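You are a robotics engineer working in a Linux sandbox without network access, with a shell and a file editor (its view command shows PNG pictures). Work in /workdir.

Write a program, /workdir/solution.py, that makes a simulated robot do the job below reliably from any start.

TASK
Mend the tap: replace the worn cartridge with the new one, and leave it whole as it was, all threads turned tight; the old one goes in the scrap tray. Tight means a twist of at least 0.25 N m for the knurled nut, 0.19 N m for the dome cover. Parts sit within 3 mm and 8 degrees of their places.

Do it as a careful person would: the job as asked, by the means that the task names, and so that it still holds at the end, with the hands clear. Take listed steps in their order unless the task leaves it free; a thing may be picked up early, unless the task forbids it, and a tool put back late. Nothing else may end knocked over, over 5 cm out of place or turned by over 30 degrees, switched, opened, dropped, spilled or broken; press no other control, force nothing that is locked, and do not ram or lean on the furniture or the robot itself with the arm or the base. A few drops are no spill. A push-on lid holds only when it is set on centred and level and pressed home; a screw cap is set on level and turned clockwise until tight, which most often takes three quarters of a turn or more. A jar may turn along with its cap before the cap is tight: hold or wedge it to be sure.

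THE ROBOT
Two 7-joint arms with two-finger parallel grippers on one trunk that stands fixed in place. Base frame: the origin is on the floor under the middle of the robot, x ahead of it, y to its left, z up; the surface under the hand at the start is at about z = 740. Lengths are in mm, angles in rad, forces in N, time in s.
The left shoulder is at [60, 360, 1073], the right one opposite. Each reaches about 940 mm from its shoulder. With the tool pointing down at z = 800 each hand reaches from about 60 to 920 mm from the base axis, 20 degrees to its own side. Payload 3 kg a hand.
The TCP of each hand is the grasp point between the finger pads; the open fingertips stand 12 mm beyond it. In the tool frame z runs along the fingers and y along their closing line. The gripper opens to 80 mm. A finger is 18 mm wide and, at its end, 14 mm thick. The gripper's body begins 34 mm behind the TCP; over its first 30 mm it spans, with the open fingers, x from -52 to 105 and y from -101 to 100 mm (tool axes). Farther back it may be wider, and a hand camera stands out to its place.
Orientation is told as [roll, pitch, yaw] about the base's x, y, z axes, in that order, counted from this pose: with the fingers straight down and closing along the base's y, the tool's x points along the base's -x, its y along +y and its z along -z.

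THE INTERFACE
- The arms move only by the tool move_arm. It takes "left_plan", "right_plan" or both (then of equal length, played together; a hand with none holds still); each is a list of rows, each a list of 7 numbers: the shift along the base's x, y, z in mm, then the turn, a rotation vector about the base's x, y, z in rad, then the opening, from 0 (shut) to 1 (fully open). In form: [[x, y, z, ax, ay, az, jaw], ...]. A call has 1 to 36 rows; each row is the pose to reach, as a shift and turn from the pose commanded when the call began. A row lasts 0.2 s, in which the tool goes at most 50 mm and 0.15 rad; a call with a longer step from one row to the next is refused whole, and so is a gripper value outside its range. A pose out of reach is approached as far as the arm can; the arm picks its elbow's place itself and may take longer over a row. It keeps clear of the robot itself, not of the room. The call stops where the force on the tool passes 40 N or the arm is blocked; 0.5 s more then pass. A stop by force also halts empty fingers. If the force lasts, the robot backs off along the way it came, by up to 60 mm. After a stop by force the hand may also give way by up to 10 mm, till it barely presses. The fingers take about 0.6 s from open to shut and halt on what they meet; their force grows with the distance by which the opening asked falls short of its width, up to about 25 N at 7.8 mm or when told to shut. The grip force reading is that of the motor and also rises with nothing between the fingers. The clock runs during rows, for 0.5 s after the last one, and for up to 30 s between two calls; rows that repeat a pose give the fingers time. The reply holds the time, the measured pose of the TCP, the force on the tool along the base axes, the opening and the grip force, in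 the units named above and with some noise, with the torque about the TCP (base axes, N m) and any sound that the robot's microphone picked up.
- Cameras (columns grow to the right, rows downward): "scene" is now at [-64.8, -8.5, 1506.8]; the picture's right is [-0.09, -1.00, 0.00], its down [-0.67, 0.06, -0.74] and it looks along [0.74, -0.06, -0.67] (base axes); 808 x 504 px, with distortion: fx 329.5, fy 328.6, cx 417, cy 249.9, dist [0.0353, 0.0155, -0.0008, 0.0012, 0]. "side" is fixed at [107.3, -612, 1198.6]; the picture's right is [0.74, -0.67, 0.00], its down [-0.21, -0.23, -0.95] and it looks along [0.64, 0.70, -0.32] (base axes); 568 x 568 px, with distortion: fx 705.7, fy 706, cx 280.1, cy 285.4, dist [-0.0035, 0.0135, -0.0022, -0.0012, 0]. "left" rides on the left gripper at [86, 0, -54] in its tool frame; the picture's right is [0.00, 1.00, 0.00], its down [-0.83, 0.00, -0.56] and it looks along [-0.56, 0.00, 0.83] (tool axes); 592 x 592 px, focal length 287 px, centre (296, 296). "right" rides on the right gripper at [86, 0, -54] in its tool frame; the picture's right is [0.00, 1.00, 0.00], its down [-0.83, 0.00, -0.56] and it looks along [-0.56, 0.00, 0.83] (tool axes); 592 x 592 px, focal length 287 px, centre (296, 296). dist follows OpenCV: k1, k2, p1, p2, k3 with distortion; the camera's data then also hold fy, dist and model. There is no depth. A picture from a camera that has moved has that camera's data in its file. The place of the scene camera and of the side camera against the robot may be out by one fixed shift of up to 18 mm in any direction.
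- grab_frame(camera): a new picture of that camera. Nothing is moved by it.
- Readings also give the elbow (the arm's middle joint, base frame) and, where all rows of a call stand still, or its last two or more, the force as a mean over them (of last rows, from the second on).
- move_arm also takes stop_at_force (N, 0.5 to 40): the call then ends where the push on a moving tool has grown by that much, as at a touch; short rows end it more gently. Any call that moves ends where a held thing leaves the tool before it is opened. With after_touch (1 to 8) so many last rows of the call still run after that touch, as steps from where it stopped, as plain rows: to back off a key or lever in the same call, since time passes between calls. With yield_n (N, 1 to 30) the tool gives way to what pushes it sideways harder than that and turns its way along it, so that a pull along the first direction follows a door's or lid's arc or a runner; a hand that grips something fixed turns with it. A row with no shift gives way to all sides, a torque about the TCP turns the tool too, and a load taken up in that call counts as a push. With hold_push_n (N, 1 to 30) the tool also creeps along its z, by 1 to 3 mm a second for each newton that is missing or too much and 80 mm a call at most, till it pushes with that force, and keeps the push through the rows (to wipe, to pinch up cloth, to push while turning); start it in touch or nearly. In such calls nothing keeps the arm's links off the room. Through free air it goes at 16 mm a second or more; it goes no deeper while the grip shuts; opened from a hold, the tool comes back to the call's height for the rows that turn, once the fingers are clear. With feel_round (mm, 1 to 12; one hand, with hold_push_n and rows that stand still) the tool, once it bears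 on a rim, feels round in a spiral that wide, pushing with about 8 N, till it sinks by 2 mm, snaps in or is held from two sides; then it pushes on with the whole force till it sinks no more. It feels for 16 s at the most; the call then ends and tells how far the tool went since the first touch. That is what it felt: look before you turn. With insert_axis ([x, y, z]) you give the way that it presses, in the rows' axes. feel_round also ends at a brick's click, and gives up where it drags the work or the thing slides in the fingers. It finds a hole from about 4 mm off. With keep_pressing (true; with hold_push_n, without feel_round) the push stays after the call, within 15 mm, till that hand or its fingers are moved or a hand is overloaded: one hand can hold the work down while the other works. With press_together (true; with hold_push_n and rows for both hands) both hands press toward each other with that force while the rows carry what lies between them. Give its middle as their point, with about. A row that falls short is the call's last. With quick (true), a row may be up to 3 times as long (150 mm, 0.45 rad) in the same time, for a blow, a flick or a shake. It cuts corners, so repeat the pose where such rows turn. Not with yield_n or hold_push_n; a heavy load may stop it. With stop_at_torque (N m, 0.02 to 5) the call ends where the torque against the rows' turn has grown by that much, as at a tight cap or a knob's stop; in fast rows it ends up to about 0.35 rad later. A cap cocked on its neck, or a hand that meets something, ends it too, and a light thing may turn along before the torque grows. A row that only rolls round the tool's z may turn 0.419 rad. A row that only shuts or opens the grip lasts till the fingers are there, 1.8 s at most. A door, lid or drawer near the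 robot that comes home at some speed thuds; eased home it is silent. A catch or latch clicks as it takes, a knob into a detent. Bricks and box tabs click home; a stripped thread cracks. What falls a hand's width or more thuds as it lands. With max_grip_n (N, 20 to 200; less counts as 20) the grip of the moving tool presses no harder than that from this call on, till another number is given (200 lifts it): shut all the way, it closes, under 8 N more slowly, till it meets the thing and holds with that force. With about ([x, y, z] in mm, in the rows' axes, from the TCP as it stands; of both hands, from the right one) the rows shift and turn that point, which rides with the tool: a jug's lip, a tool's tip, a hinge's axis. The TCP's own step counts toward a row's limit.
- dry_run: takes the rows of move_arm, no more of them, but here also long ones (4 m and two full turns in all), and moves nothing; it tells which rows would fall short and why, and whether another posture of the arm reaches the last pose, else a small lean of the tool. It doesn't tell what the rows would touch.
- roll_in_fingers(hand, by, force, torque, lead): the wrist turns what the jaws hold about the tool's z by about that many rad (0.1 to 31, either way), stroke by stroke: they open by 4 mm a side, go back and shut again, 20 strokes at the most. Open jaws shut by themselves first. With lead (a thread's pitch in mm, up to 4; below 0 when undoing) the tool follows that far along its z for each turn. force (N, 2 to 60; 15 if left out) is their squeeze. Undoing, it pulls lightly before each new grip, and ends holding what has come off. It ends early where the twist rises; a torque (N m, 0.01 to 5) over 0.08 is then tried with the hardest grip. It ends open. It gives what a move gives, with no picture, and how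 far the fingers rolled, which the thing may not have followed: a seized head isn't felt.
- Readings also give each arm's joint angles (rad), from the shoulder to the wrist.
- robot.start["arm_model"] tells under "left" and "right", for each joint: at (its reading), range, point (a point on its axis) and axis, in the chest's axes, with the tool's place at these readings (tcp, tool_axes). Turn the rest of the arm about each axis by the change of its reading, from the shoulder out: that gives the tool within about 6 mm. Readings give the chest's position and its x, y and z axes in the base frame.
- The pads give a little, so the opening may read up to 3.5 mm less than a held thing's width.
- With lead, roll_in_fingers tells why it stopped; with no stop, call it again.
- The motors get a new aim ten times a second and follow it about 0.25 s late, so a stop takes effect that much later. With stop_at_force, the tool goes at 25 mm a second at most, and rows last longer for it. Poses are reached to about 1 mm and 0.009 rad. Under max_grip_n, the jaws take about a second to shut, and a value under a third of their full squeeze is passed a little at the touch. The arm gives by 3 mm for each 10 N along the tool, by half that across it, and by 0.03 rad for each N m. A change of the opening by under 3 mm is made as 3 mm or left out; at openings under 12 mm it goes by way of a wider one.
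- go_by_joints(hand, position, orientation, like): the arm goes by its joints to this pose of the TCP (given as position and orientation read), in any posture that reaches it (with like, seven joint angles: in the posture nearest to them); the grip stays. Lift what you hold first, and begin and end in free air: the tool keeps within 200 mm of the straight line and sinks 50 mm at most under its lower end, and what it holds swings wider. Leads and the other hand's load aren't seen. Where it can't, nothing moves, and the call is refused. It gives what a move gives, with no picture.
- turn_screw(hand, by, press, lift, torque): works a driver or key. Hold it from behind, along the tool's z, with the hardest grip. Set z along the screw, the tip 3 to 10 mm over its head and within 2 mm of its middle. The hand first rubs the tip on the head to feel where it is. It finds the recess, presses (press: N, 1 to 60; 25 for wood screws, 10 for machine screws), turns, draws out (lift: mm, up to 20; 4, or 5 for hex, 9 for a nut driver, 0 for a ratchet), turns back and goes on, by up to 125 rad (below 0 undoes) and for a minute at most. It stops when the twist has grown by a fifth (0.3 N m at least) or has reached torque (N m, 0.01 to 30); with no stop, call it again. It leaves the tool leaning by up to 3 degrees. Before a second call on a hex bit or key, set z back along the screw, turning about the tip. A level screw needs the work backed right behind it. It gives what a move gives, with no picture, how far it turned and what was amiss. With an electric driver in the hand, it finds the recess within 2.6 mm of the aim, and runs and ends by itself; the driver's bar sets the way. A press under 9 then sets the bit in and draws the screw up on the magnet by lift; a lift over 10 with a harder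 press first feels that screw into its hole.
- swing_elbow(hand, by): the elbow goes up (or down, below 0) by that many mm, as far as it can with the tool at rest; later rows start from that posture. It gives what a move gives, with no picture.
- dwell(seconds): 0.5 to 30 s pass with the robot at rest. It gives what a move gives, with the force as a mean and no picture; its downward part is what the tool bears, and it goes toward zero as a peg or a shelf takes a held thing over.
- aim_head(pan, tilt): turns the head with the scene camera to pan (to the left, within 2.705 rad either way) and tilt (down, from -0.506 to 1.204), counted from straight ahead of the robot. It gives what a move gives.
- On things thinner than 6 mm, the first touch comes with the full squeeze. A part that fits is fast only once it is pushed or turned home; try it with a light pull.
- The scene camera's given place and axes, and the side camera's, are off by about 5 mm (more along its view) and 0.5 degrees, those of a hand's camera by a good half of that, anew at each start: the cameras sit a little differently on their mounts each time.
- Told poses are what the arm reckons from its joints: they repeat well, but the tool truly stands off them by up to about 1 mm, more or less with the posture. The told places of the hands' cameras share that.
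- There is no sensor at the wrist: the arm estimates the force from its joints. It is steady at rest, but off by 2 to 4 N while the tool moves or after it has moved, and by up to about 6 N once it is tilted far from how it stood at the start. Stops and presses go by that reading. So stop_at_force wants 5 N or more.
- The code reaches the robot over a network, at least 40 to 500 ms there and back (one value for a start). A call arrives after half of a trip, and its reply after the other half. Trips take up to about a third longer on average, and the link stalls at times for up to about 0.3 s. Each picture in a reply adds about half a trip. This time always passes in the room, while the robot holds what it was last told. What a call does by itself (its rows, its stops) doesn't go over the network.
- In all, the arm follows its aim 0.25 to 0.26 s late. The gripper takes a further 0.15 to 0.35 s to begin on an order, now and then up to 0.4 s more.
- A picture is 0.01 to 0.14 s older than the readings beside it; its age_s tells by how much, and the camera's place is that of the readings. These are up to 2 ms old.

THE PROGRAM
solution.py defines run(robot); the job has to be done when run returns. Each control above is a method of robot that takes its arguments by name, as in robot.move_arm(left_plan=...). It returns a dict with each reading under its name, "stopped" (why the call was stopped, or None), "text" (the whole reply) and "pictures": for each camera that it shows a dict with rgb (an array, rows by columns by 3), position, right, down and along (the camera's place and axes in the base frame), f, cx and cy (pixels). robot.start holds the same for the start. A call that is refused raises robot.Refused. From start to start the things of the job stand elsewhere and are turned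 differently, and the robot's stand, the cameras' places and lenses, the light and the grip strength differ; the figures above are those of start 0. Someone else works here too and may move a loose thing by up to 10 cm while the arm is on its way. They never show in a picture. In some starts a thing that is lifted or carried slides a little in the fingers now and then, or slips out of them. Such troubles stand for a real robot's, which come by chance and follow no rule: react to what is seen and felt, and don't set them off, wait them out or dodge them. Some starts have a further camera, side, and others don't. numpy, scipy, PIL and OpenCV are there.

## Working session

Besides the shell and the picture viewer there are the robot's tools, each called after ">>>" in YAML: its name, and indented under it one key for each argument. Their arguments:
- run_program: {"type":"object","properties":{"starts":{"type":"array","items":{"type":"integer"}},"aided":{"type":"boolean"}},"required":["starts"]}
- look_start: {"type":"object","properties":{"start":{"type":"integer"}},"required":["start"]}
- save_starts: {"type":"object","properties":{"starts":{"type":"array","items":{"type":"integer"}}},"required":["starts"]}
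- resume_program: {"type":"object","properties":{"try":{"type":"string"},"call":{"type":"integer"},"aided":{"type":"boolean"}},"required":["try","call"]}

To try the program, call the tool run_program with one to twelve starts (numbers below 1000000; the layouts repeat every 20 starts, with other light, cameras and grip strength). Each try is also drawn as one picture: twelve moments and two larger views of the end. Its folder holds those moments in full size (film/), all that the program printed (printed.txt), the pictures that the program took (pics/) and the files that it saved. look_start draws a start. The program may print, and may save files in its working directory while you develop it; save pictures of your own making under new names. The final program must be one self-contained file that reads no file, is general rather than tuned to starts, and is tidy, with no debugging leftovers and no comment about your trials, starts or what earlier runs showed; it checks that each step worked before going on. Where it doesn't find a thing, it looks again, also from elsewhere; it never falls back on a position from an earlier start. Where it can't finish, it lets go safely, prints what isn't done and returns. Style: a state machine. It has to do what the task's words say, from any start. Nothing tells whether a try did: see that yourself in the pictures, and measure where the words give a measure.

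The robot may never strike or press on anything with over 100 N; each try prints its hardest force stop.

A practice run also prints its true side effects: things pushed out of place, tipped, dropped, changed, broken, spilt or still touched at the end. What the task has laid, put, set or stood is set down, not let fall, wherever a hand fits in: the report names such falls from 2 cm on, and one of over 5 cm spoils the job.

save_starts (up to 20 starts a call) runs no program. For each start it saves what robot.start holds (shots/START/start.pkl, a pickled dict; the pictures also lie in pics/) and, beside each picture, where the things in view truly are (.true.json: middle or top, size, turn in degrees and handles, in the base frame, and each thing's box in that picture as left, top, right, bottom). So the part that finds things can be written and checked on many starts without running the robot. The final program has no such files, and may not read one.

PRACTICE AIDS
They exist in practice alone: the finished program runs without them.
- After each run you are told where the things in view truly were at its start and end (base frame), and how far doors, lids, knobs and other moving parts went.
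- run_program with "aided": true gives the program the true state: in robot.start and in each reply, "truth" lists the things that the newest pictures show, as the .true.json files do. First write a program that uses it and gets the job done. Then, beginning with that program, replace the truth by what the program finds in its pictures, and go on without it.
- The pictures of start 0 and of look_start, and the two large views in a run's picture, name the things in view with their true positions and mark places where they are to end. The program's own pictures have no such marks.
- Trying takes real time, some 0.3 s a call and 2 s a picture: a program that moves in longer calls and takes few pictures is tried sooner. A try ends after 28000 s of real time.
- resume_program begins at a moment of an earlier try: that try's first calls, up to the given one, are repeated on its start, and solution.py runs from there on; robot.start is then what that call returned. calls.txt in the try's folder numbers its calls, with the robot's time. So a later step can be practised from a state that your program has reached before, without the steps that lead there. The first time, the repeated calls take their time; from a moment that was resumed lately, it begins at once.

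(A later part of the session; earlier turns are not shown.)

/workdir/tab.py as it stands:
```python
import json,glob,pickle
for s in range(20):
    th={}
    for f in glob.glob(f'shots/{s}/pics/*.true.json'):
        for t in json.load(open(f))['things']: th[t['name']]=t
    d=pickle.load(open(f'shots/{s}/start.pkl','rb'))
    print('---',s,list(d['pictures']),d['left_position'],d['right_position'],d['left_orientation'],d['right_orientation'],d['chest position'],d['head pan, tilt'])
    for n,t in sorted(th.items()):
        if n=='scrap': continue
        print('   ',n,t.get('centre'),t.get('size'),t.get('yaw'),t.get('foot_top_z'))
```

```bash
cd /workdir && cat src/p3_arm.py && cat dev/hooks.py && cat build.py
```

```text
# ---------------------------------------------------------------------- arms

FULL_OPENING = 80.0
FINGERTIP = 12.0            # beyond the TCP
CAMERA_BEHIND = 86.0        # the hand's x axis points from its camera to its fingers
EASY_REACH = 780.0          # from the shoulder, with the tool pointing down


def hand_axes(yaw, lean=0.0):
    return turned(yaw) @ Rotation.from_rotvec([0.0, lean, 0.0]).as_matrix()


class Arm:
    """One arm with its camera.  It keeps track of the pose that was last commanded."""

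    def __init__(self, robot, side):
        self.robot, self.side, self.reply = robot, side, robot.start
        model = robot.start['arm_model'][side]
        self.shoulder = (np.array(robot.start['chest position'])
                         + np.array(model['point'][0]) @ np.array(robot.start['chest axes']))
        low, high = model['range'][-1]
        self.wrist_middle = np.sign(model['axis'][-1][2]) * (low + high) / 2
        self.wrist_play = (high - low) / 2 - 0.25
        self.opening_asked = FULL_OPENING
        self.lean = 0.0
        self.mount, self.board_tint, self.calibrated = np.zeros(6), np.zeros(2), False
        self.adopt_pose()

    def reading(self, name):
        return np.array(self.reply[f'{self.side}_{name}'], float)

    @property
    def pose(self):
        return Pose(self.reading('position'), Rotation.from_euler('xyz', self.reading('orientation')).as_matrix())

    @property
    def opening(self):
        return float(self.reading('opening'))

    @property
    def push(self):
        """The upward force on the tool."""
        return float(self.reading('force')[2])

    @property
    def twist(self):
        return float(self.reading('moment')[2])

    def heard(self, *sounds):
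        return any(f'heard: {sound}' in self.reply['text'] for sound in sounds)

    def adopt_pose(self):
        self.aim = self.pose
        closing = self.aim.axes[:, 1]
        self.yaw = self.wrist_yaw(np.arctan2(-closing[0], closing[1]), self.aim.position)

    def easy_yaw(self, point):
        """The yaw in the middle of what the wrist allows over this point."""
        return np.arctan2(*(point - self.shoulder)[1::-1]) + self.wrist_middle

    def wrist_yaw(self, yaw, point):
        middle = self.easy_yaw(point)
        return middle + wrapped(yaw - middle)

    def stretch(self, point):
        return apart(point, self.shoulder)

    def rows(self, poses):
        return [[*map(float, pose.position - self.aim.position),
                 *map(float, Rotation.from_matrix(pose.axes @ self.aim.axes.T).as_rotvec()),
                 self.opening_asked / FULL_OPENING] for pose in poses]

    def way(self, to, yaw, lean, step, turn):
        angle = abs(yaw - self.yaw) + abs(lean - self.lean)
        count = int(max(1, np.ceil(np.linalg.norm(to - self.aim.position) / step), np.ceil(angle / turn - 1e-6)))
        return [Pose(self.aim.position + share * (to - self.aim.position),
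                     hand_axes(self.yaw + share * (yaw - self.yaw), self.lean + share * (lean - self.lean)))
                for share in np.arange(1, count + 1) / count], angle / count

    def can_reach(self, point, yaw, via_height, lean=0.0):
        """Whether the hand can come down on this pose from that height."""
        if abs(yaw - self.easy_yaw(point)) > self.wrist_play or self.stretch(point) > EASY_REACH + 20:
            return False
        poses = self.way(at_height(point, via_height), yaw, lean, 400, 1.0)[0]
        rows = self.rows(poses + [Pose(point, hand_axes(yaw, lean))])
        return 'every row is in reach' in self.robot.dry_run(**{f'{self.side}_plan': rows})['text']

    def move(self, to=None, yaw=None, lean=None, opening=None, step=35.0, turn=0.12, rest=0, **options):
        """Go straight to a pose.  Returns why the move was stopped, or None."""
        to = self.aim.position if to is None else np.array(to, float)
        yaw, lean = self.yaw if yaw is None else yaw, self.lean if lean is None else lean
        if opening is not None:
            self.opening_asked = float(np.clip(opening, 0, FULL_OPENING))
        poses, turn = self.way(to, yaw, lean, step, turn)
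        poses += poses[-1:] * rest
        per_call = int(min(36, 3.0 / max(turn, 0.01)))
        self.lean = lean
        for first in range(0, len(poses), per_call):
            batch = poses[first:first + per_call]
            self.reply = self.robot.move_arm(**{f'{self.side}_plan': self.rows(batch)}, **options)
            self.aim = batch[-1]
            if self.reply['stopped']:
                self.adopt_pose()
                return self.reply['stopped']
        self.yaw = yaw
        return None

    def shift(self, dz, **options):
        return self.move(self.aim.position + dz * UP, **options)

    def go(self, to=None, yaw=None, **options):
        """Move through free air, and check that the hand got there."""
        stopped = self.move(to, yaw, **options)
        miss = np.linalg.norm(self.pose.position - self.aim.position)
        if miss > 1.5:
            goal, yaw = self.aim.position, self.yaw
            self.adopt_pose()
            if miss < 15:
                stopped = self.move(goal, yaw)
            miss = np.linalg.norm(self.pose.position - goal)
        if stopped or miss > 4:
            raise Trouble(f'the {self.side} hand did not get where it should')

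    def set_fingers(self, opening, **options):
        self.move(opening=opening, rest=1, **options)

    def feel_in(self, radius):
        """Feel round under a light push till the held part sinks in."""
        self.reply = self.robot.move_arm(**{f'{self.side}_plan': self.rows([self.aim] * 4)},
                                         hold_push_n=8, feel_round=radius)
        self.adopt_pose()

    def look(self):
        picture = self.robot.grab_frame(camera=self.side)['pictures'][self.side]
        return View(picture, True, self.mount, self.board_tint)


def clearance(obstacles, point, yaw, opening):
    """The least gap between a hand that points down and posts given as rows of x, y, radius, top."""
    local = (np.c_[obstacles[:, :2], obstacles[:, 3]] - point) @ turned(yaw)
    gaps = []
    for back, front, half_width, underside in ((-105, 52, 101, 34), (-10, 10, opening / 2 + 24, 8),
                                               (-9, 9, opening / 2 + 15, -FINGERTIP)):
        ahead = np.maximum(np.maximum(back - local[:, 0], local[:, 0] - front), 0)
        aside = np.maximum(abs(local[:, 1]) - half_width, 0)
        gaps.append(np.maximum(np.hypot(ahead, aside) - obstacles[:, 2], underside - local[:, 2]).min())
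    return float(min(gaps))



# ===================== dev hooks (not part of the final program) =====================
import pickle, time, traceback, builtins
_LOG=open('log.txt','w'); _J=[None]; _CALLS=[0]; _T={}; _NOW=[0]; _NP=[0]
def log(*a): builtins.print('%4d %6.1f'%(_CALLS[0],_NOW[0]),*a,file=_LOG,flush=True)
def print(*a): log('PRINT',*a); builtins.print('[%d %.0fs]'%(_CALLS[0],_NOW[0]),*a)
np.set_printoptions(precision=1,suppress=True,linewidth=200)
_TN={'lever':'mixer lever','tap':'old mixer tap','tray':'scrap tray'}
def _tp(name):
    t=_T.get(_TN.get(name,name))
    if not t: return None
    c=np.array(t['centre'],float); a=np.radians(t['yaw']-90)
    c=c-heading(a)*{'lever':39.3,'new cartridge':1.5,'worn cartridge':1.5,'tap':64}.get(name,0); c[2]=t['foot_top_z'][0]; return c,a,t['tilt'],t['_t']
def _err(name,p):
    t=_tp(name)
    if p is None: return 'None (truth %s)'%(t and (t[0],t[2]),)
    s='%s yaw %.1f tilt %.1f'%(p.position,np.degrees(p.yaw),np.degrees(p.tilt))
    return s if t is None else s+' ERR %s %.1f truetilt %s%s'%(p.position-t[0],np.degrees(wrapped(p.yaw-t[1])),t[2],' stale' if t[3]<_NOW[0]-.01 else '')
class _Spy:
    def __init__(s,r): s.r=r; s.start=r.start; s.Refused=r.Refused
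    def __getattr__(s,n):
        f=getattr(s.r,n)
        def g(**k):
            _CALLS[0]+=1; r=f(**k); _NOW[0]=r.get('time_s',_NOW[0])
            if n=='grab_frame':
                for t in r.get('truth') or []:
                    o=_T.get(t['name']); j=_J[0]
                    if o and 'centre' in t and np.linalg.norm(np.subtract(o['centre'],t['centre']))>6 and not (j.part and t['name'].endswith(j.part.name)) and 'shorts' not in t['name']: log('TRUTH MOVED',t['name'],o['centre'],o.get('yaw'),'->',t['centre'],t.get('yaw'),t.get('tilt'))
                    _T[t['name']]=dict(t,_t=_NOW[0])
                j=_J[0]; cam=k['camera']; a=[a for a in j.arms if a.side==cam]
                pickle.dump({'truth':r.get('truth'),'cam':cam,'mount':a[0].mount if a else None,'tint':a[0].board_tint if a else None,'hand':(a[0].pose.position,a[0].pose.axes) if a else None,'part':j.part and j.part.name,'stack':[p.name for p in j.stack],'held':j.held and (j.held.position,j.held.axes),'tap':j.tap and (j.tap.position,j.tap.axes)},open('m%03d.pkl'%_CALLS[0],'wb'))
                log('   picture',cam)
            elif n=='dry_run':
                if 'every row is in reach' not in r['text']: log('   dry',r['text'][:230].replace('\n',' '))
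            else:
                h=k.get('hand') or ('left' if 'left_plan' in k else 'right'); rows=k.get(h+'_plan')
                extra=[l[:110] for l in r['text'].split('\n') if not l.startswith(('left_','right_','time_s','chest','head pan','stops so','left joints','right joints'))]
                log('  ',n[:4],h[0],len(rows or []),np.array(rows[-1][:3]) if rows else '','%.2f'%rows[-1][5] if rows else '',{a:b for a,b in k.items() if 'plan' not in a} or '','->',r[h+'_position'],r[h+'_orientation'],'F',r[h+'_force'],'Mz',r[h+'_moment'][2],'op',r[h+'_opening'],r[h+'_grasp_force'],extra or '')
            return r
        return g
def _wrap(cls,name,after=None,before=None):
    f=getattr(cls,name)
    def g(s,*a,**k):
        if before: before(s,*a)
        r=f(s,*a,**k)
        if after: after(s,r,*a)
        return r
    setattr(cls,name,g)
def _snap(s,n):
    log('STATE',n,s.part and s.part.name,s.arm.side)
    d={k:v for k,v in vars(s).items() if k not in('robot','arms','arm','troubles')}
    def enc(v):
        if isinstance(v,Part): return ('P',v.name)
        if isinstance(v,Pose): return ('O',v.position,v.axes)
        if isinstance(v,(list,set)): return ('L' if isinstance(v,list) else 'S',[enc(x) for x in v])
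        if isinstance(v,dict): return ('D',[(enc(a),enc(b)) for a,b in v.items()])
        return ('V',v)
    pickle.dump({'state':n,'job':enc(d),'arm':s.arms.index(s.arm),'arms':[enc({k:v for k,v in vars(a).items() if k not in('robot','reply')}) for a in s.arms],'replies':[{k:v for k,v in a.reply.items() if k!='pictures'} for a in s.arms]},open('s%03d.pkl'%_CALLS[0],'wb'))
for _s in State:
    if _s is not State.END: _wrap(Job,_s.name.lower(),before=lambda s,n=_s.name:_snap(s,n))
_wrap(Job,'look_at_tap',lambda s,r,*a:log('TAP',_err('tap',s.tap),np.round(match(r,tap_shape(s.stack),s.tap),2).tolist()))
_wrap(Job,'fit_camera',lambda s,r,*a:log('CAL',s.arm.side,s.arm.mount[:3],s.arm.mount[3:]*1000,'board %.1f'%s.board,_err('tap',s.tap),[round(match(v,tap_shape(s.stack),s.tap)[0],2) for v in a[0]]))
_wrap(Job,'locate',lambda s,r,p:log('LOCATE',p.name,_err(p.name,r)))
_wrap(Job,'locate_tray',lambda s,r:log('TRAY',_err('tray',s.tray)))
_wrap(Job,'free_spot',lambda s,r,*a:log('SPOT',r))
_wrap(Job,'look_at_held',lambda s,r:log('HELD',s.part.name,r,s.held.outward(s.part.grip*UP),'tilt %.1f'%np.degrees(s.held.tilt),'|',_err(s.part.name,s.arm.pose.times(s.held))))
_wrap(Job,'released_twist',lambda s,r:log('TWIST %.2f'%r))
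_wrap(Job,'sink',lambda s,r,h:log('SINK',r,'foot',s.foot-at_height(s.tap.position,h)))
def run(robot):
    t0=time.process_time(); spy=_Spy(robot); first=State.FIND_TAP
    if RESUME:
        spy.start=dict(robot.start,**{k:v for k,v in RESUME['replies'][RESUME['arm']].items() if k not in robot.start}); spy.start.setdefault('arm_model',RESUME['model'])
    job=_J[0]=Job(spy)
    if RESUME:
        def dec(v):
            t=v[0]
            if t=='P': return {p.name:p for p in (LEVER,DOME,NUT,WORN,NEW)}[v[1]]
            if t=='O': return Pose(v[1],v[2])
            if t in 'LS': return (list if t=='L' else set)(dec(x) for x in v[1])
            if t=='D': return {dec(a):dec(b) for a,b in v[1]}
            return v[1]
        vars(job).update(dec(RESUME['job'])); job.arm=job.arms[RESUME['arm']]; first=State[RESUME['state']]; _CALLS[0]=RESUME['call']
        for a,d,r in zip(job.arms,RESUME['arms'],RESUME['replies']): vars(a).update(dec(d)); a.reply=r
    try:
        if EXPERIMENT: first=EXPERIMENT(job,first)
        if first: job.run(first)
    except Exception: print(traceback.format_exc()[-900:])
    log('END cpu %.0f'%(time.process_time()-t0))
RESUME=None; EXPERIMENT=None
import sys,glob,pickle,base64
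# build.py [dev] [resume runs/X call] [exp file]
a=sys.argv[1:]
s='\n'.join(open(f).read().rstrip('\n')+'\n' for f in sorted(glob.glob('/workdir/src/p[0-9]*.py')))
if a:
    s+=open('/workdir/dev/hooks.py').read()
    if 'resume' in a:
        i=a.index('resume'); d=pickle.load(open('%s/s%03d.pkl'%(a[i+1],int(a[i+2])),'rb')); d['call']=int(a[i+2]); d['model']=pickle.load(open('/workdir/shots/0/start.pkl','rb'))['arm_model']
        s+='import base64\nRESUME=pickle.loads(base64.b64decode(%r))\n'%base64.b64encode(pickle.dumps(d))
    if 'exp' in a: s+=open(a[a.index('exp')+1]).read()
compile(s,'solution.py','exec'); open('/workdir/solution.py','w').write(s); print(len(s.split('\n')),'lines')
```

```bash
cd /workdir && cat src/p4_job.py
```

```text
# ------------------------------------------------------------------- the job

class State(Enum):
    FIND_TAP = auto()
    MEASURE = auto()
    FIND_KIT = auto()
    CHOOSE = auto()
    TAKE_OFF = auto()
    PUT_DOWN = auto()
    PICK_UP = auto()
    SEAT = auto()
    FASTEN = auto()
    RECOVER = auto()
    INSPECT = auto()
    GIVE_UP = auto()
    END = auto()


MENDED = [NEW, NUT, DOME, LEVER]
TRAVEL_HEIGHT = 200.0       # of the TCP above the board: the fingers clear the lever
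STROKE = 2.4                # one turn of the wrist on a thread
TROUBLES_ALLOWED = 12


class Job:
    def __init__(self, robot):
        self.robot = robot
        self.arms = [Arm(robot, 'left'), Arm(robot, 'right')]
        self.board = TABLE_HEIGHT + BOARD_THICKNESS
        self.tap = self.tray = None
        self.stack = [WORN, NUT, DOME, LEVER]       # what is on the tap, from the bottom up
        self.loose = {}                             # where the other parts stand
        self.fastened = set()
        self.scrapped = False
        self.part = None                            # the part being worked on
        self.held = None                            # its pose in the hand, while it is held
        self.spot = None                            # where it is to be put down; None for the tray
        self.troubles = []

    def run(self, state=State.FIND_TAP):
        while state is not State.END:
            try:
                state = getattr(self, state.name.lower())()
            except (Trouble, self.robot.Refused) as trouble:
                print(f'{state.name}: {trouble}')
                self.troubles.append(trouble)
                if state is State.GIVE_UP:
                    state = State.END
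                elif len(self.troubles) > TROUBLES_ALLOWED:
                    state = State.GIVE_UP
                else:
                    state = State.RECOVER
        self.report()

    def report(self):
        missing = [f'the {part.name} is not fast in its place' for part in MENDED if part not in self.fastened]
        if not self.scrapped:
            missing.append('the worn cartridge is not in the scrap tray')
        print('Not done: ' + '; '.join(missing) + '.' if missing else 'The tap is mended.')

    # ---- moving about

    @property
    def travel_height(self):
        hanging = -self.held.position[2] if self.held else 0.0
        return self.board + max(TRAVEL_HEIGHT, hanging + 165)

    def rise(self):
        arm = self.arm
        if arm.aim.position[2] < self.travel_height:
            arm.go(at_height(arm.aim.position, self.travel_height), step=25)

    def travel(self, point, yaw, opening=None):
        """Up, across and down to a pose at or above the travel height."""
        self.rise()
        self.arm.go(at_height(point, max(point[2], self.travel_height)), yaw, lean=0.0, opening=opening)
        if self.held:
            self.check_grip()

    def rest_place(self, arm):
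        return np.array([400.0, arm.shoulder[1] * 1.35, self.board + 340])

    def use(self, arm):
        """Make this the working arm; the other one goes out of its way."""
        for other in self.arms:
            if other is not arm and apart(other.aim.position, self.rest_place(other)) > 10:
                self.arm = other
                self.travel(self.rest_place(other), 0.0)
        self.arm = arm

    def nearest_arm(self, point):
        return min(self.arms, key=lambda arm: arm.stretch(point))

    def obstacles(self, without=None):
        """Posts (x, y, radius, top) that cover everything a hand could run into."""
        def posts(pose, points, radius, height):
            points = pose.outward(np.asarray(points, float)[:, :3])
            return np.c_[points[:, :2], np.full(len(points), radius), np.full(len(points), pose.position[2] + height)]

        top = max([COLLAR_HEIGHT] + [part.seat + part.height for part in self.stack if part is not without])
        found = [posts(self.tap, [(0, 0, 0)], 28, top),
                 posts(self.tap, line((0, 0, 0), (SPOUT_LENGTH, 0, 0), 25), 13, SPOUT_HEIGHT),
                 posts(self.tap, lattice(np.linspace(-48, 78, 14), span(93, 9.3)), 8, BLOCK_HEIGHT)]
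        for behind, height in ((110, 50), (125, 110), (145, 170), (165, 220), (182, 270)):
            found.append(posts(self.tap, line((-behind, -600, 0), (-behind, 600, 0), 120), 0, height))
        if self.tray and without is not TRAY:
            found.append(posts(self.tray, TRAY.edges, 4, TRAY_HEIGHT))
        for part, pose in self.loose.items():
            if part is not without:
                found.append(posts(pose, [(0, 0, 0)], part.radius, part.height))
                if part is LEVER:
                    found.append(posts(pose, line((0, 0, 0), (HANDLE_LENGTH, 0, 0), 12), 10, part.height))
        return np.vstack(found)

    def best_yaw(self, point, opening, yaws=None, without=None):
        """The hand's yaw that reaches this point with most room, or None."""
        arm, obstacles = self.arm, self.obstacles(without)
        yaws = span(np.pi, 0.2) if yaws is None else yaws
        options = []
        for rank, yaw in enumerate(yaws):
            yaw = arm.wrist_yaw(yaw, point)
            room = clearance(obstacles, point, yaw, opening)
            if room > 4:
                options.append((4 * abs(yaw - 0.5 * arm.easy_yaw(point)) - min(room, 25), yaw))
        return next((yaw for _, yaw in sorted(options) if arm.can_reach(point, yaw, self.travel_height)), None)

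    # ---- looking

    def look_down(self, point, ahead=CAMERA_BEHIND, higher=0.0, yaw=None):
        """A view of a point from above, with the TCP `ahead` of it (86 puts the camera right over it)."""
        arm, obstacles = self.arm, self.obstacles()
        height = self.travel_height + higher
        wanted = arm.yaw if yaw is None else yaw
        options = []
        for turn in span(np.pi, 0.3):
            option = arm.wrist_yaw(wanted + turn, point)
            place = at_height(point, height) + ahead * heading(option)
            beyond = max(0.0, arm.stretch(place) - EASY_REACH + 10)
            place = place + beyond * at_height(arm.shoulder - place, 0) / arm.stretch(place)
            if clearance(obstacles, place, option, FULL_OPENING) > 8:
                options.append((abs(option - wanted) + beyond / 10, option, place))
        for _, option, place in sorted(options, key=lambda entry: entry[0]):
            if arm.can_reach(place, option, height):
                self.travel(place, option)
                return arm.look()
        raise Trouble('no place to look from is in reach')

    def look_at_tap(self, yaw=None):
        """Bring the tap's pose up to date, and return the view."""
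        for _ in range(3):
            view = self.look_down(self.tap.position, 70, yaw=yaw)
            pose = track_tap(view, self.stack, self.tap)
            if pose:
                self.tap = Pose(at_height(pose.position, self.board), pose.axes)
                return view
            found = find_tap(self.look_down(self.tap.position, 0, 100), self.stack, self.tap.position, 150)
            if found and found[0][0] > 0.4:
                self.tap = Pose(at_height(found[1].position, self.board), found[1].axes)
        raise Trouble('the tap does not look as it should')

    def search_points(self, last):
        """Where to look for a thing: its last place, then all over the board."""
        points = list(self.tap.outward(lattice((70,), (-330, -110, 110, 330))))
        if last is None:
            return sorted(points, key=lambda point: abs(point[1]))
        return [last.position] + sorted(points, key=lambda point: apart(point, last.position))

    def locate(self, part):
        """Find a loose part, and measure it from straight above."""
        last = self.loose.get(part)
        pose = last and self.measure_loose(part, last.position)
        for point in [] if pose else self.search_points(last):
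            self.reach_for(point)
            pose = find_standing(self.look_down(point, 0, 40), part, point, 200)
            pose = pose and self.measure_loose(part, pose.position)
            if pose:
                break
        if not pose:
            raise Trouble(f'the {part.name} is not to be found')
        self.loose[part] = pose
        return pose

    def reach_for(self, point):
        """Change to the other arm if this point is too far for the working one to look at."""
        if not self.held and self.arm.stretch(point) > EASY_REACH + 60:
            self.use(self.nearest_arm(point))

    def measure_loose(self, part, point):
        for _ in range(3):
            self.reach_for(point)
            view = self.look_down(point)
            pose = find_standing(view, part, point, 120)
            if pose is None or apart(pose.position, view.camera.position) < 14:
                return pose
            point = pose.position
        return None

    def locate_tray(self):
        for point in self.search_points(self.tray):
            for _ in range(2):
                self.reach_for(point)
                pose = find_tray(self.look_down(point, 20, 30), at_height(point, self.board), 250)
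                if pose is None:
                    break
                self.tray, seen_at = pose, point
                point = pose.position
                if apart(point, seen_at) < 120:
                    return
        raise Trouble('the scrap tray is not to be found')

    def free_spot(self, part, arms):
        """A clear place on the board that these arms reach, seen to be bare."""
        obstacles = self.obstacles(part)
        room = HANDLE_LENGTH + 10 if part is LEVER else part.radius + 40
        points = self.tap.outward(lattice(np.arange(0, 170, 20), span(340, 20)))
        points = [point for point in points
                  if (np.hypot(*(obstacles[:, :2] - point[:2]).T) - obstacles[:, 2]).min() > room
                  and abs(self.tap.inward(point)[1]) > 160
                  and all(arm.stretch(point) < EASY_REACH - 20 for arm in arms)]
        points.sort(key=lambda point: apart(point, self.tap.position) + 0.5 * max(arm.stretch(point) for arm in arms))
        view = None
        for point in points:
            patch = point + np.vstack([ring(radius, 0, 24)[:, :3] for radius in (8, 20, 32, 44)])
            if view is None or not view.shows(view.project(patch), 5).all() or apart(point, view.camera.position) > 170:
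                view = self.look_down(point, 20, 20)
            if view.made_of('beige', patch).mean() > 0.97:
                return point
        raise Trouble('there is no free place on the board')

    # ---- states: getting to know the place

    def find_tap(self):
        for view in self.first_views():
            centre = np.array([600.0, 0.0, self.board])
            view.tint -= view.usual_tint(centre + lattice(span(200, 10), span(450, 10)))
            guess = find_tap(view, self.stack, centre, 380)
            if guess is None or guess[0][0] < 0.3:
                continue
            self.use(self.nearest_arm(guess[1].position))
            self.travel(at_height(guess[1].position, self.board + 310), 0.0, FULL_OPENING)
            found = find_tap(self.white_balanced(guess[1].position), self.stack, guess[1].position, 150)
            if found and found[0][0] > 0.45:
                self.tap = found[1]
                return State.MEASURE
        raise Trouble('the tap is not to be found')

    def first_views(self):
        """Views to search for the tap in: from where the cameras are, then from over the table."""
        for arm in self.arms:
            yield arm.look()
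        yield View(self.robot.grab_frame(camera='scene')['pictures']['scene'], False)
        for point in lattice((620, 480), (150, -150, 400, -400), (self.board + 380,)):
            self.use(self.nearest_arm(point))
            self.travel(point, 0.0, FULL_OPENING)
            yield self.arm.look()

    def white_balanced(self, near):
        """A view in which the board beside this point sets the camera's idea of colours."""
        view = self.arm.look()
        tint = view.usual_tint(near + lattice(np.arange(-200, 60, 10), span(330, 10)))
        self.arm.board_tint = self.arm.board_tint + tint
        view.tint -= tint
        return view

    def calibrate_camera(self, height_spread):
        """Find how the working arm's camera sits, by looking at the tap from all round."""
        arm, views = self.arm, []
        middle = arm.easy_yaw(self.tap.position)
        self.look_down(self.tap.position, 0, 110, yaw=middle)
        views.append(self.white_balanced(self.tap.position))
        found = find_tap(views[0], self.stack, self.tap.position, 120)
        if not found or found[0][0] < 0.4:
            raise Trouble('the tap does not look as it should')
        for turn in (1.8, 0.6, -0.6, -1.8):
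            self.travel(at_height(found[1].position, self.board + 230) + 40 * heading(middle + turn)
                        - max(0.0, arm.stretch(self.tap.position) - 720) * heading(middle - arm.wrist_middle),
                        middle + turn)
            views.append(arm.look())
        self.fit_camera(views, found[1], height_spread)
        return views

    def fit_camera(self, views, pose, height_spread):
        shape = tap_shape(self.stack)
        self.arm.mount, self.tap = calibrate(views, shape, Pose(at_height(pose.position, self.board), pose.axes)
                                             if height_spread < 1 else pose, height_spread)
        if np.median([match(view, shape, self.tap)[0] for view in views]) < 0.5:
            raise Trouble('the views of the tap do not agree')
        self.arm.calibrated = True

    def measure(self):
        """Calibrate the camera on the tap, and feel how high the board is."""
        arm = self.arm
        views = self.calibrate_camera(10)
        self.board = self.tap.position[2]
        spot = self.free_spot(NUT, [arm]) + FINGERTIP * UP
        yaw = self.best_yaw(spot, 0)
        if yaw is None:
            raise Trouble('there is no room to feel for the board')
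        self.travel(spot, yaw, 0)
        arm.go(spot + 14 * UP)
        for _ in range(3):
            if arm.move(spot - 12 * UP, step=1.5, stop_at_force=6) and self.is_blocked():
                break
        else:
            raise Trouble('the board is not where it seemed to be')
        self.board = arm.pose.position[2] - FINGERTIP
        arm.shift(30, opening=FULL_OPENING)
        self.fit_camera(views, self.tap, 0.3)
        return State.FIND_KIT

    def is_blocked(self):
        """After a stop by force: whether the hand really stands on something."""
        arm = self.arm
        height = arm.pose.position[2]
        arm.shift(-2.5, step=1.5)
        blocked = arm.pose.position[2] > height - 1.0
        arm.shift(2.5 if blocked else 0.0)
        return blocked

    def find_kit(self):
        self.locate(NEW)
        self.locate_tray()
        return State.CHOOSE
< truncated lines 326-347 >
...CH + 60:
            self.calibrate_camera(0.3)
        return bool(able)

    def tray_point(self, arm):
        """A place in the tray, off its middle toward this arm."""
        toward = at_height(arm.shoulder - self.tray.position, 0)
        return self.tray.position + 20 * toward / np.linalg.norm(toward)

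    def plan_carry(self, start):
        """Choose the arm and the place for the part that is at this point."""
        if self.part is WORN:
            direct = self.choose_arm(start, self.tray_point(self.nearest_arm(start)))
            self.spot = None if direct else self.free_spot(WORN, self.arms)
        else:
            self.use(self.nearest_arm(start))
            self.spot = self.free_spot(self.part, [self.arm])

    # ---- holding

    def grip(self, **options):
        """Shut the fingers on the part."""
        self.arm.set_fingers(0, **options)
        if abs(self.arm.opening - self.part.width + 0.5) > 3.5:
            self.let_go()
            raise Trouble(f'the fingers did not close on the {self.part.name}')

    def let_go(self):
        self.arm.set_fingers(self.part.width + 12)
        self.held = None

    def check_grip(self):
        if self.arm.opening < min(self.part.width - 12, 30) and (self.part.width > 30 or self.arm.opening < 5):
            self.loose[self.part] = Pose(at_height(self.arm.aim.position, self.board), np.eye(3))
            self.held = None
            raise Trouble(f'the {self.part.name} has slipped out of the fingers')

    def look_at_held(self):
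        """Measure how the part sits in the fingers; True if it sits well enough to be fitted."""
        self.check_grip()
        pose = find_held(self.arm.look(), self.part, self.arm.pose, self.held)
        if pose is None:
            return False
        self.held = pose
        x, _, z = pose.outward(self.part.grip * UP)
        return pose.tilt < 0.06 and abs(x) < 5 and -5 < z < 2.5

    def take_hold(self, pose):
        self.held = pose.seen_from(self.arm.pose)
        self.loose.pop(self.part, None)

    def seat_pose(self, part):
        return self.tap.times(Pose(part.seat * UP, np.eye(3)))

    def come_round(self, point, yaw):
        """Bring the open fingers down round the part, with the TCP to this point."""
        arm, part = self.arm, self.part
        self.travel(point, yaw, part.width + 16)
        over = part.height - part.grip + FINGERTIP + 6
        if part in self.stack:
            over = max(over, self.board + 150 + FINGERTIP - point[2] if part.key else over)
        arm.go(point + over * UP)
        self.lower_to(point)

    def lower_to(self, point):
        for _ in range(3):
            if not self.arm.move(point, step=4, stop_at_force=10):
                return
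            if self.is_blocked():
                break
        raise Trouble(f'something is in the way of the fingers at the {self.part.name}')

    # ---- states: taking the tap apart

    def take_off(self):
        part = self.part
        self.plan_carry(self.tap.position)
        arm = self.arm
        if part is LEVER:
            yaw = arm.wrist_yaw(self.tap.yaw, self.tap.position)
        else:
            yaw = arm.easy_yaw(self.tap.position) - (STROKE / 2 if part.turns else arm.wrist_middle)
        self.look_at_tap(yaw)
        self.come_round(self.tap.position + (part.seat + part.grip) * UP, yaw)
        if part is LEVER:
            self.pull_off()
        elif part.turns:
            self.unscrew()
        else:
            self.grip()
        self.held = Pose(-part.grip * UP, turned(self.tap.yaw - arm.yaw))
        self.stack.pop()
        self.fastened.discard(part)
        clear = self.board + max([COLLAR_HEIGHT] + [below.seat + below.height for below in self.stack])
        if arm.move(at_height(arm.aim.position, clear + part.grip + 6), step=5, stop_at_force=12):
            arm.move(at_height(arm.aim.position, clear + part.grip + 6), step=5, stop_at_force=18)
        self.look_at_held()
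        return State.PUT_DOWN

    def pull_off(self):
        """Pull the lever straight up, harder step by step, till it lets go of the stem."""
        arm = self.arm
        self.grip(max_grip_n=200)
        height, force = arm.pose.position[2], arm.push
        for _ in range(8):
            arm.shift(2.5, step=1.5)
            if arm.heard('pop') or (arm.pose.position[2] > height + 5 and arm.push > force - 5):
                return
            if arm.pose.position[2] > height + 5:
                break
        arm.move(at_height(arm.aim.position, height), step=1.5)
        self.let_go()
        raise Trouble('the lever does not come off')

    def unscrew(self):
        """Turn the part left stroke by stroke, pulling lightly, till it comes off its thread."""
        arm, part = self.arm, self.part
        start, first_yaw, undone = arm.aim.position, arm.yaw, 0.0
        while undone < 2 * np.pi * (part.turns + 2):
            self.grip(max_grip_n=200)
            height = arm.pose.position[2]
            if undone:
                arm.shift(3.0)
            stopped = arm.shift(PITCH * STROKE / (2 * np.pi), yaw=first_yaw + STROKE, turn=0.4 if undone else 0.2,
                                **({'stop_at_torque': 0.5} if undone else {}))
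            undone += max(arm.yaw - first_yaw, 0.5)
            if (stopped or arm.pose.position[2] > height + 2.0) and not arm.shift(6, step=2, stop_at_force=8):
                if arm.pose.position[2] > height + 6:
                    return
            regrip = start + PITCH * min(undone / (2 * np.pi), part.turns) * UP
            arm.move(regrip)
            self.let_go()
            arm.move(yaw=first_yaw, turn=0.4)
        raise Trouble(f'the {part.name} does not come off its thread')

    def put_down(self):
        arm, part = self.arm, self.part
        if self.spot is None:
            self.locate_tray()
            foot = self.tray_point(arm) + 4 * UP
        else:
            foot = self.spot
        yaw = self.best_yaw(foot - self.held.position[2] * UP, part.width + 12,
                            without=TRAY if self.spot is None else part)
        if yaw is None:
            raise Trouble(f'there is no room to put the {part.name} down')
        self.travel(foot, yaw)
        arm.go(foot + (40 - self.held.position[2]) * UP, step=25)
        self.look_at_held()
        touch = foot - hand_axes(yaw) @ self.held.position
        arm.go(touch + 7 * UP, step=12)
        for _ in range(3):
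            if not arm.move(touch - 8 * UP, step=1.2, stop_at_force=6) or self.is_blocked():
                break
        self.check_grip()
        if arm.pose.position[2] > touch[2] + 8:
            raise Trouble(f'something is in the way under the {part.name}')
        self.loose[part] = Pose(foot, turned(arm.pose.times(self.held).yaw))
        self.let_go()
        self.rise()
        self.scrapped = self.scrapped or self.spot is None
        return State.CHOOSE

    # ---- states: putting it together

    def pick_up(self):
        part = self.part
        pose = self.locate(part)
        if part is WORN:
            self.plan_carry(pose.position)
            direct = False
        else:
            direct = self.choose_arm(pose.position, self.tap.position)
            self.spot = None if direct else self.free_spot(part, self.arms)
        arm = self.arm
        if apart(arm.aim.position, pose.position) > 100:
            pose = self.locate(part)
        point, opening = pose.position + part.grip * UP, part.width + 20
        yaw = self.best_yaw(point, opening, self.grip_yaws(pose) if direct else None, part)
        if yaw is None:
            raise Trouble(f'there is no room for the hand at the {part.name}')
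        self.travel(point, yaw, opening)
        arm.go(point + (part.height - part.grip + FINGERTIP + 8) * UP)
        pose = recheck(arm.look(), whole(part), pose)
        if pose is None:
            self.rise()
            return State.PICK_UP
        point = at_height(pose.position, point[2])
        arm.go(at_height(point, arm.aim.position[2]))
        self.lower_to(point)
        self.grip(max_grip_n=200)
        self.take_hold(pose)
        arm.shift(12, step=6)
        if self.look_at_held() and direct:
            return State.SEAT
        if direct:
            self.spot = pose.position
        return State.PUT_DOWN

    def grip_yaws(self, pose):
        """The hand's yaws on a standing part from which the wrist can turn it the right way for the tap."""
        if self.part is LEVER:
            yaws = pose.yaw + np.array([0.0, 0.3, -0.3, 0.6, -0.6])
        else:
            yaws = span(np.pi, 0.2)
        easy = self.arm.easy_yaw(self.tap.position)
        return [yaw for yaw in yaws if not self.part.key
                or abs(wrapped(yaw + self.tap.yaw - pose.yaw - easy)) < self.arm.wrist_play - 0.1]

    def fitting_yaw(self):
        arm = self.arm
        if self.part.key:
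            return arm.wrist_yaw(self.tap.yaw - self.held.yaw, self.tap.position)
        return arm.easy_yaw(self.tap.position) + STROKE / 2

    def seat(self):
        """Lower the held part into its place on the tap."""
        arm, part = self.arm, self.part
        entry = self.board + (NEW.seat + NEW.height if self.stack else COLLAR_HEIGHT)
        home = self.board + part.seat + PITCH * part.turns + (1 if part is LEVER else 0)
        for _ in range(3):
            self.look_at_tap(self.fitting_yaw())
            self.travel(self.tap.position, self.fitting_yaw())
            arm.go(at_height(self.tap.position, entry + 8 - self.held.position[2]), step=15)
            if not self.look_at_held():
                break
            self.centre_over_tap(entry + 2.5)
            if self.sink(home):
                self.stack.append(part)
                return State.FASTEN
            arm.move(at_height(arm.aim.position, entry + 8 - self.held.position[2]), step=5)
        self.spot = self.free_spot(part, [arm])
        return State.PUT_DOWN

    @property
    def foot(self):
        """The middle of the held part's foot."""
        return self.arm.pose.outward(self.held.position)

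    def centre_over_tap(self, height):
        arm = self.arm
        yaw = self.fitting_yaw()
        arm.move(at_height(self.tap.position, height) - hand_axes(yaw) @ self.held.position, yaw, step=3)
        for _ in range(3):
            miss = at_height(self.tap.position - self.foot, 0)
            if np.linalg.norm(miss) < 0.4:
                break
            arm.move(arm.aim.position + 0.5 * miss)

    def sink(self, home):
        """Lower the part till its foot is at this height, feeling for the way where it catches."""
        arm = self.arm
        for attempt in range(4):
            arm.shift(home - 2.5 - self.foot[2], step=1.5, stop_at_force=8)
            self.check_grip()
            if self.foot[2] < home + 1.8:
                return True
            if attempt < 3 and self.is_blocked():
                arm.feel_in(3)
        return False

    def fasten(self):
        part = self.part
        if part.turns:
            self.screw_on()
        elif part is LEVER:
            self.press_home()
        else:
            self.let_go()
        self.rise()
        if not self.sits_home(part):
            print(f'The {part.name} is not home; it comes off again.')
            return State.TAKE_OFF
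        self.fastened.add(part)
        return State.CHOOSE

    def sits_home(self, part):
        """Whether the part is seen at the height and the yaw of its place."""
        view = self.look_at_tap()
        wanted = self.seat_pose(part)
        seen = refine(view, whole(part), wanted, [0.3, 0.3, 3, 0, 0, 0.1 * bool(part.key)])
        edges, _ = match(view, whole(part), seen)
        return (edges > 0.35 and abs(seen.position[2] - wanted.position[2]) < 2.0
                and abs(wrapped(seen.yaw - wanted.yaw)) < 0.1)

    def released_twist(self):
        """Let go, and tell the twist that the fingers had on the part."""
        holding = self.arm.twist
        self.let_go()
        return holding - self.arm.twist

    def screw_on(self):
        """Run the part down its thread, then turn it tight by small steps and measure the twist."""
        arm, part = self.arm, self.part
        first_yaw = arm.easy_yaw(self.tap.position) + STROKE / 2
        if not self.held:
            self.look_at_tap(first_yaw)
            self.come_round(self.tap.position + (part.seat + part.grip + 2) * UP, first_yaw)
            self.grip()
        top, done = arm.pose.position[2], 0.0
        lowest = self.board + part.seat + part.grip
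        while done < 2 * np.pi * (part.turns + 2):
            arm.shift(-1.5, max_grip_n=20)
            before = arm.yaw
            arm.shift(-PITCH * STROKE / (2 * np.pi), yaw=first_yaw - STROKE, turn=0.3, stop_at_torque=0.35)
            done += max(before - arm.yaw, 0.5)
            twist = self.released_twist()
            arm.move(at_height(self.tap.position, max(top - PITCH * done / (2 * np.pi), lowest)))
            arm.move(yaw=first_yaw, turn=0.4)
            if twist > 0.15:
                break
            self.grip()
        for _ in range(6):
            if twist > 1.4 * part.tight:
                print(f'The {part.name} is tight at {twist:.2f} N m.')
                return
            self.grip(max_grip_n=200)
            idle = arm.twist
            for _ in range(16):
                arm.move(yaw=arm.yaw - 0.03)
                if arm.twist - idle > 1.9 * part.tight:
                    break
            twist = self.released_twist()
            arm.move(yaw=first_yaw)
        raise Trouble(f'the {part.name} does not get tight')

    def press_home(self):
        """Press the lever on to the stem with the shut fingertips till it snaps."""
        arm = self.arm
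        snapped = bool(self.held) and arm.heard('snap')
        if self.held:
            self.let_go()
        if snapped:
            return
        top = self.tap.position + (LEVER.seat + 28 + FINGERTIP) * UP
        self.travel(top, arm.yaw, 0)
        arm.go(top + 3 * UP, step=10)
        for _ in range(14):
            stopped = arm.shift(-2, step=1, rest=1)
            snapped = arm.heard('snap', 'click')
            if snapped or stopped:
                break
        arm.move(top + 20 * UP, step=8)
        if not snapped:
            raise Trouble('the lever did not snap on')

    # ---- states: ending

    def inspect(self):
        self.use(self.arm)
        self.travel(self.rest_place(self.arm), 0.0, FULL_OPENING)
        return State.END

    def recover(self):
        arm = self.arm
        arm.adopt_pose()
        self.rise()
        if not any(arm.calibrated for arm in self.arms):
            return State.FIND_TAP
        if self.held:
            self.spot = self.free_spot(self.part, [arm])
            return State.PUT_DOWN
        return State.CHOOSE if self.tray else State.FIND_KIT

    def give_up(self):
        self.rise()
        return State.END


def run(robot):
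    Job(robot).run()
```

```bash
cd /workdir && sed -n 322,350p src/p4_job.py; python tab.py 2>/dev/null | head -40
```

```text
    def find_kit(self):
        self.locate(NEW)
        self.locate_tray()
        return State.CHOOSE

    def choose(self):
        """Decide which part is next."""
        if not self.scrapped:
            self.part = self.stack[-1] if self.stack else WORN
            return State.TAKE_OFF if self.stack else State.PICK_UP
        if self.stack and self.stack[-1] not in self.fastened:
            self.part = self.stack[-1]
            return State.FASTEN
        if len(self.stack) < len(MENDED):
            self.part = MENDED[len(self.stack)]
            return State.PICK_UP
        return State.INSPECT

    def choose_arm(self, start, goal):
        """Take the arm that reaches both points; failing that, one that can bring the part nearer."""
        def effort(arm):
            return max(arm.stretch(start), arm.stretch(goal)) - 30 * arm.calibrated

        able = [arm for arm in self.arms if max(arm.stretch(start), arm.stretch(goal)) < EASY_REACH]
        self.use(min(able, key=effort) if able else self.nearest_arm(start))
        if not self.arm.calibrated and self.arm.stretch(self.tap.position) < EASY_REACH + 60:
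            self.calibrate_camera(0.3)
        return bool(able)

--- 0 ['scene', 'right', 'left', 'side'] [544.8, 248.9, 1161.4] [648.9, -214.9, 1112.0] [0.0, 0.0, 0.0] [0.0, 0.0, 0.0] [-0.1, 0.1, 1073.0] [-0.086, 0.735]
    dome cover [690.0, 95.0, 869.0] [55.0, 55.0, 25.0] -90.0 [856.0, 881.0]
    grey work shorts [899.0, -179.0, 773.0] None None None
    mixer lever [651.0, 95.0, 902.0] [44.0, 123.0, 34.0] -90.0 [885.0, 919.0]
    new cartridge [652.0, -59.0, 788.0] [35.0, 38.0, 72.0] 171.0 [752.0, 824.0]
    old mixer tap [626.0, 95.0, 810.0] [200.0, 238.0, 116.0] -90.0 [752.0, 868.0]
    scrap tray [670.0, -235.0, 766.0] [130.0, 110.0, 28.0] -90.0 [752.0, 780.0]
    tap kit board [620.0, 95.0, 746.0] [880.0, 320.0, 12.0] -90.0 [740.0, 752.0]
--- 1 ['scene', 'right', 'left', 'side'] [587.6, 257.3, 1153.6] [611.6, -265.6, 1099.7] [0.0, 0.0, 0.0] [0.0, -0.002, 0.0] [0.1, -0.2, 1073.1] [-0.195, 0.74]
    dome cover [690.0, 45.0, 869.0] [55.0, 55.0, 25.0] -90.0 [856.0, 881.0]
    grey work shorts [899.0, -229.0, 773.0] None None None
    mixer lever [651.0, 45.0, 902.0] [44.0, 123.0, 34.0] -90.0 [885.0, 919.0]
    new cartridge [721.0, -97.0, 788.0] [35.0, 38.0, 72.0] -50.0 [752.0, 824.0]
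    old mixer tap [626.0, 45.0, 810.0] [200.0, 238.0, 116.0] -90.0 [752.0, 868.0]
    scrap tray [670.0, -285.0, 766.0] [130.0, 110.0, 28.0] -90.0 [752.0, 780.0]
--- 2 ['scene', 'right', 'left', 'side'] [434.4, 293.5, 1144.4] [631.6, -192.1, 1098.9] [0.0, 0.002, 0.0] [0.0, 0.0, 0.0] [0.1, 0.1, 1073.0] [-0.115, 0.819]
    dome cover [640.0, 145.0, 869.0] [55.0, 55.0, 25.0] -90.0 [856.0, 881.0]
    folded work shorts [602.0, -486.0, 764.0] [317.0, 278.0, 16.0] -89.0 [756.0, 772.0]
    grey work shorts [849.0, -129.0, 773.0] None None None
    mixer lever [601.0, 145.0, 902.0] [44.0, 123.0, 34.0] -90.0 [885.0, 919.0]
    new cartridge [510.0, -59.0, 788.0] [35.0, 38.0, 72.0] 30.0 [752.0, 824.0]
    old mixer tap [576.0, 145.0, 810.0] [200.0, 238.0, 116.0] -90.0 [752.0, 868.0]
    scrap tray [620.0, -185.0, 766.0] [130.0, 110.0, 28.0] -90.0 [752.0, 780.0]
    tap kit board [570.0, 145.0, 746.0] [880.0, 320.0, 12.0] -90.0 [740.0, 752.0]
--- 3 ['scene', 'right', 'left', 'side'] [556.9, 219.9, 1132.2] [610.6, -257.4, 1114.5] [0.0, 0.0, 0.0] [0.0, 0.0, 0.0] [-0.0, -0.2, 1073.0] [-0.087, 0.817]
    dome cover [640.0, 95.0, 869.0] [55.0, 55.0, 25.0] -90.0 [856.0, 881.0]
    folded work shorts [602.0, -536.0, 764.0] [317.0, 278.0, 16.0] -89.0 [756.0, 772.0]
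    grey work shorts [849.0, -179.0, 773.0] None None None
    mixer lever [601.0, 95.0, 902.0] [44.0, 123.0, 34.0] -90.0 [885.0, 919.0]
    new cartridge [652.0, -70.0, 788.0] [35.0, 38.0, 72.0] 70.0 [752.0, 824.0]
    old mixer tap [576.0, 95.0, 810.0] [200.0, 238.0, 116.0] -90.0 [752.0, 868.0]
    scrap tray [523.0, -198.0, 766.0] [130.0, 110.0, 28.0] 173.0 [752.0, 780.0]
    tap kit board [570.0, 95.0, 746.0] [880.0, 320.0, 12.0] -90.0 [740.0, 752.0]
    tap leaflet [848.0, 248.0, 873.0] [420.0, 193.0, 265.0] -89.0 [740.0, 1005.0]
--- 4 ['scene', 'right', 'left', 'side'] [483.6, 261.2, 1076.1] [501.2, -218.8, 1146.0] [-0.002, 0.0, 0.0] [0.0, 0.0, 0.0] [0.1, -0.1, 1072.9] [-0.052, 0.803]
    dome cover [590.0, 95.0, 869.0] [55.0, 55.0, 25.0] -90.0 [856.0, 881.0]
    mixer lever [551.0, 95.0, 902.0] [44.0, 123.0, 34.0] -90.0 [885.0, 919.0]
    new cartridge [604.0, -46.0, 788.0] [35.0, 38.0, 72.0] 177.0 [752.0, 824.0]
    old mixer tap [526.0, 95.0, 810.0] [200.0, 238.0, 116.0] -90.0 [752.0, 868.0]
    scrap tray [570.0, -235.0, 766.0] [130.0, 110.0, 28.0] -90.0 [752.0, 780.0]
```

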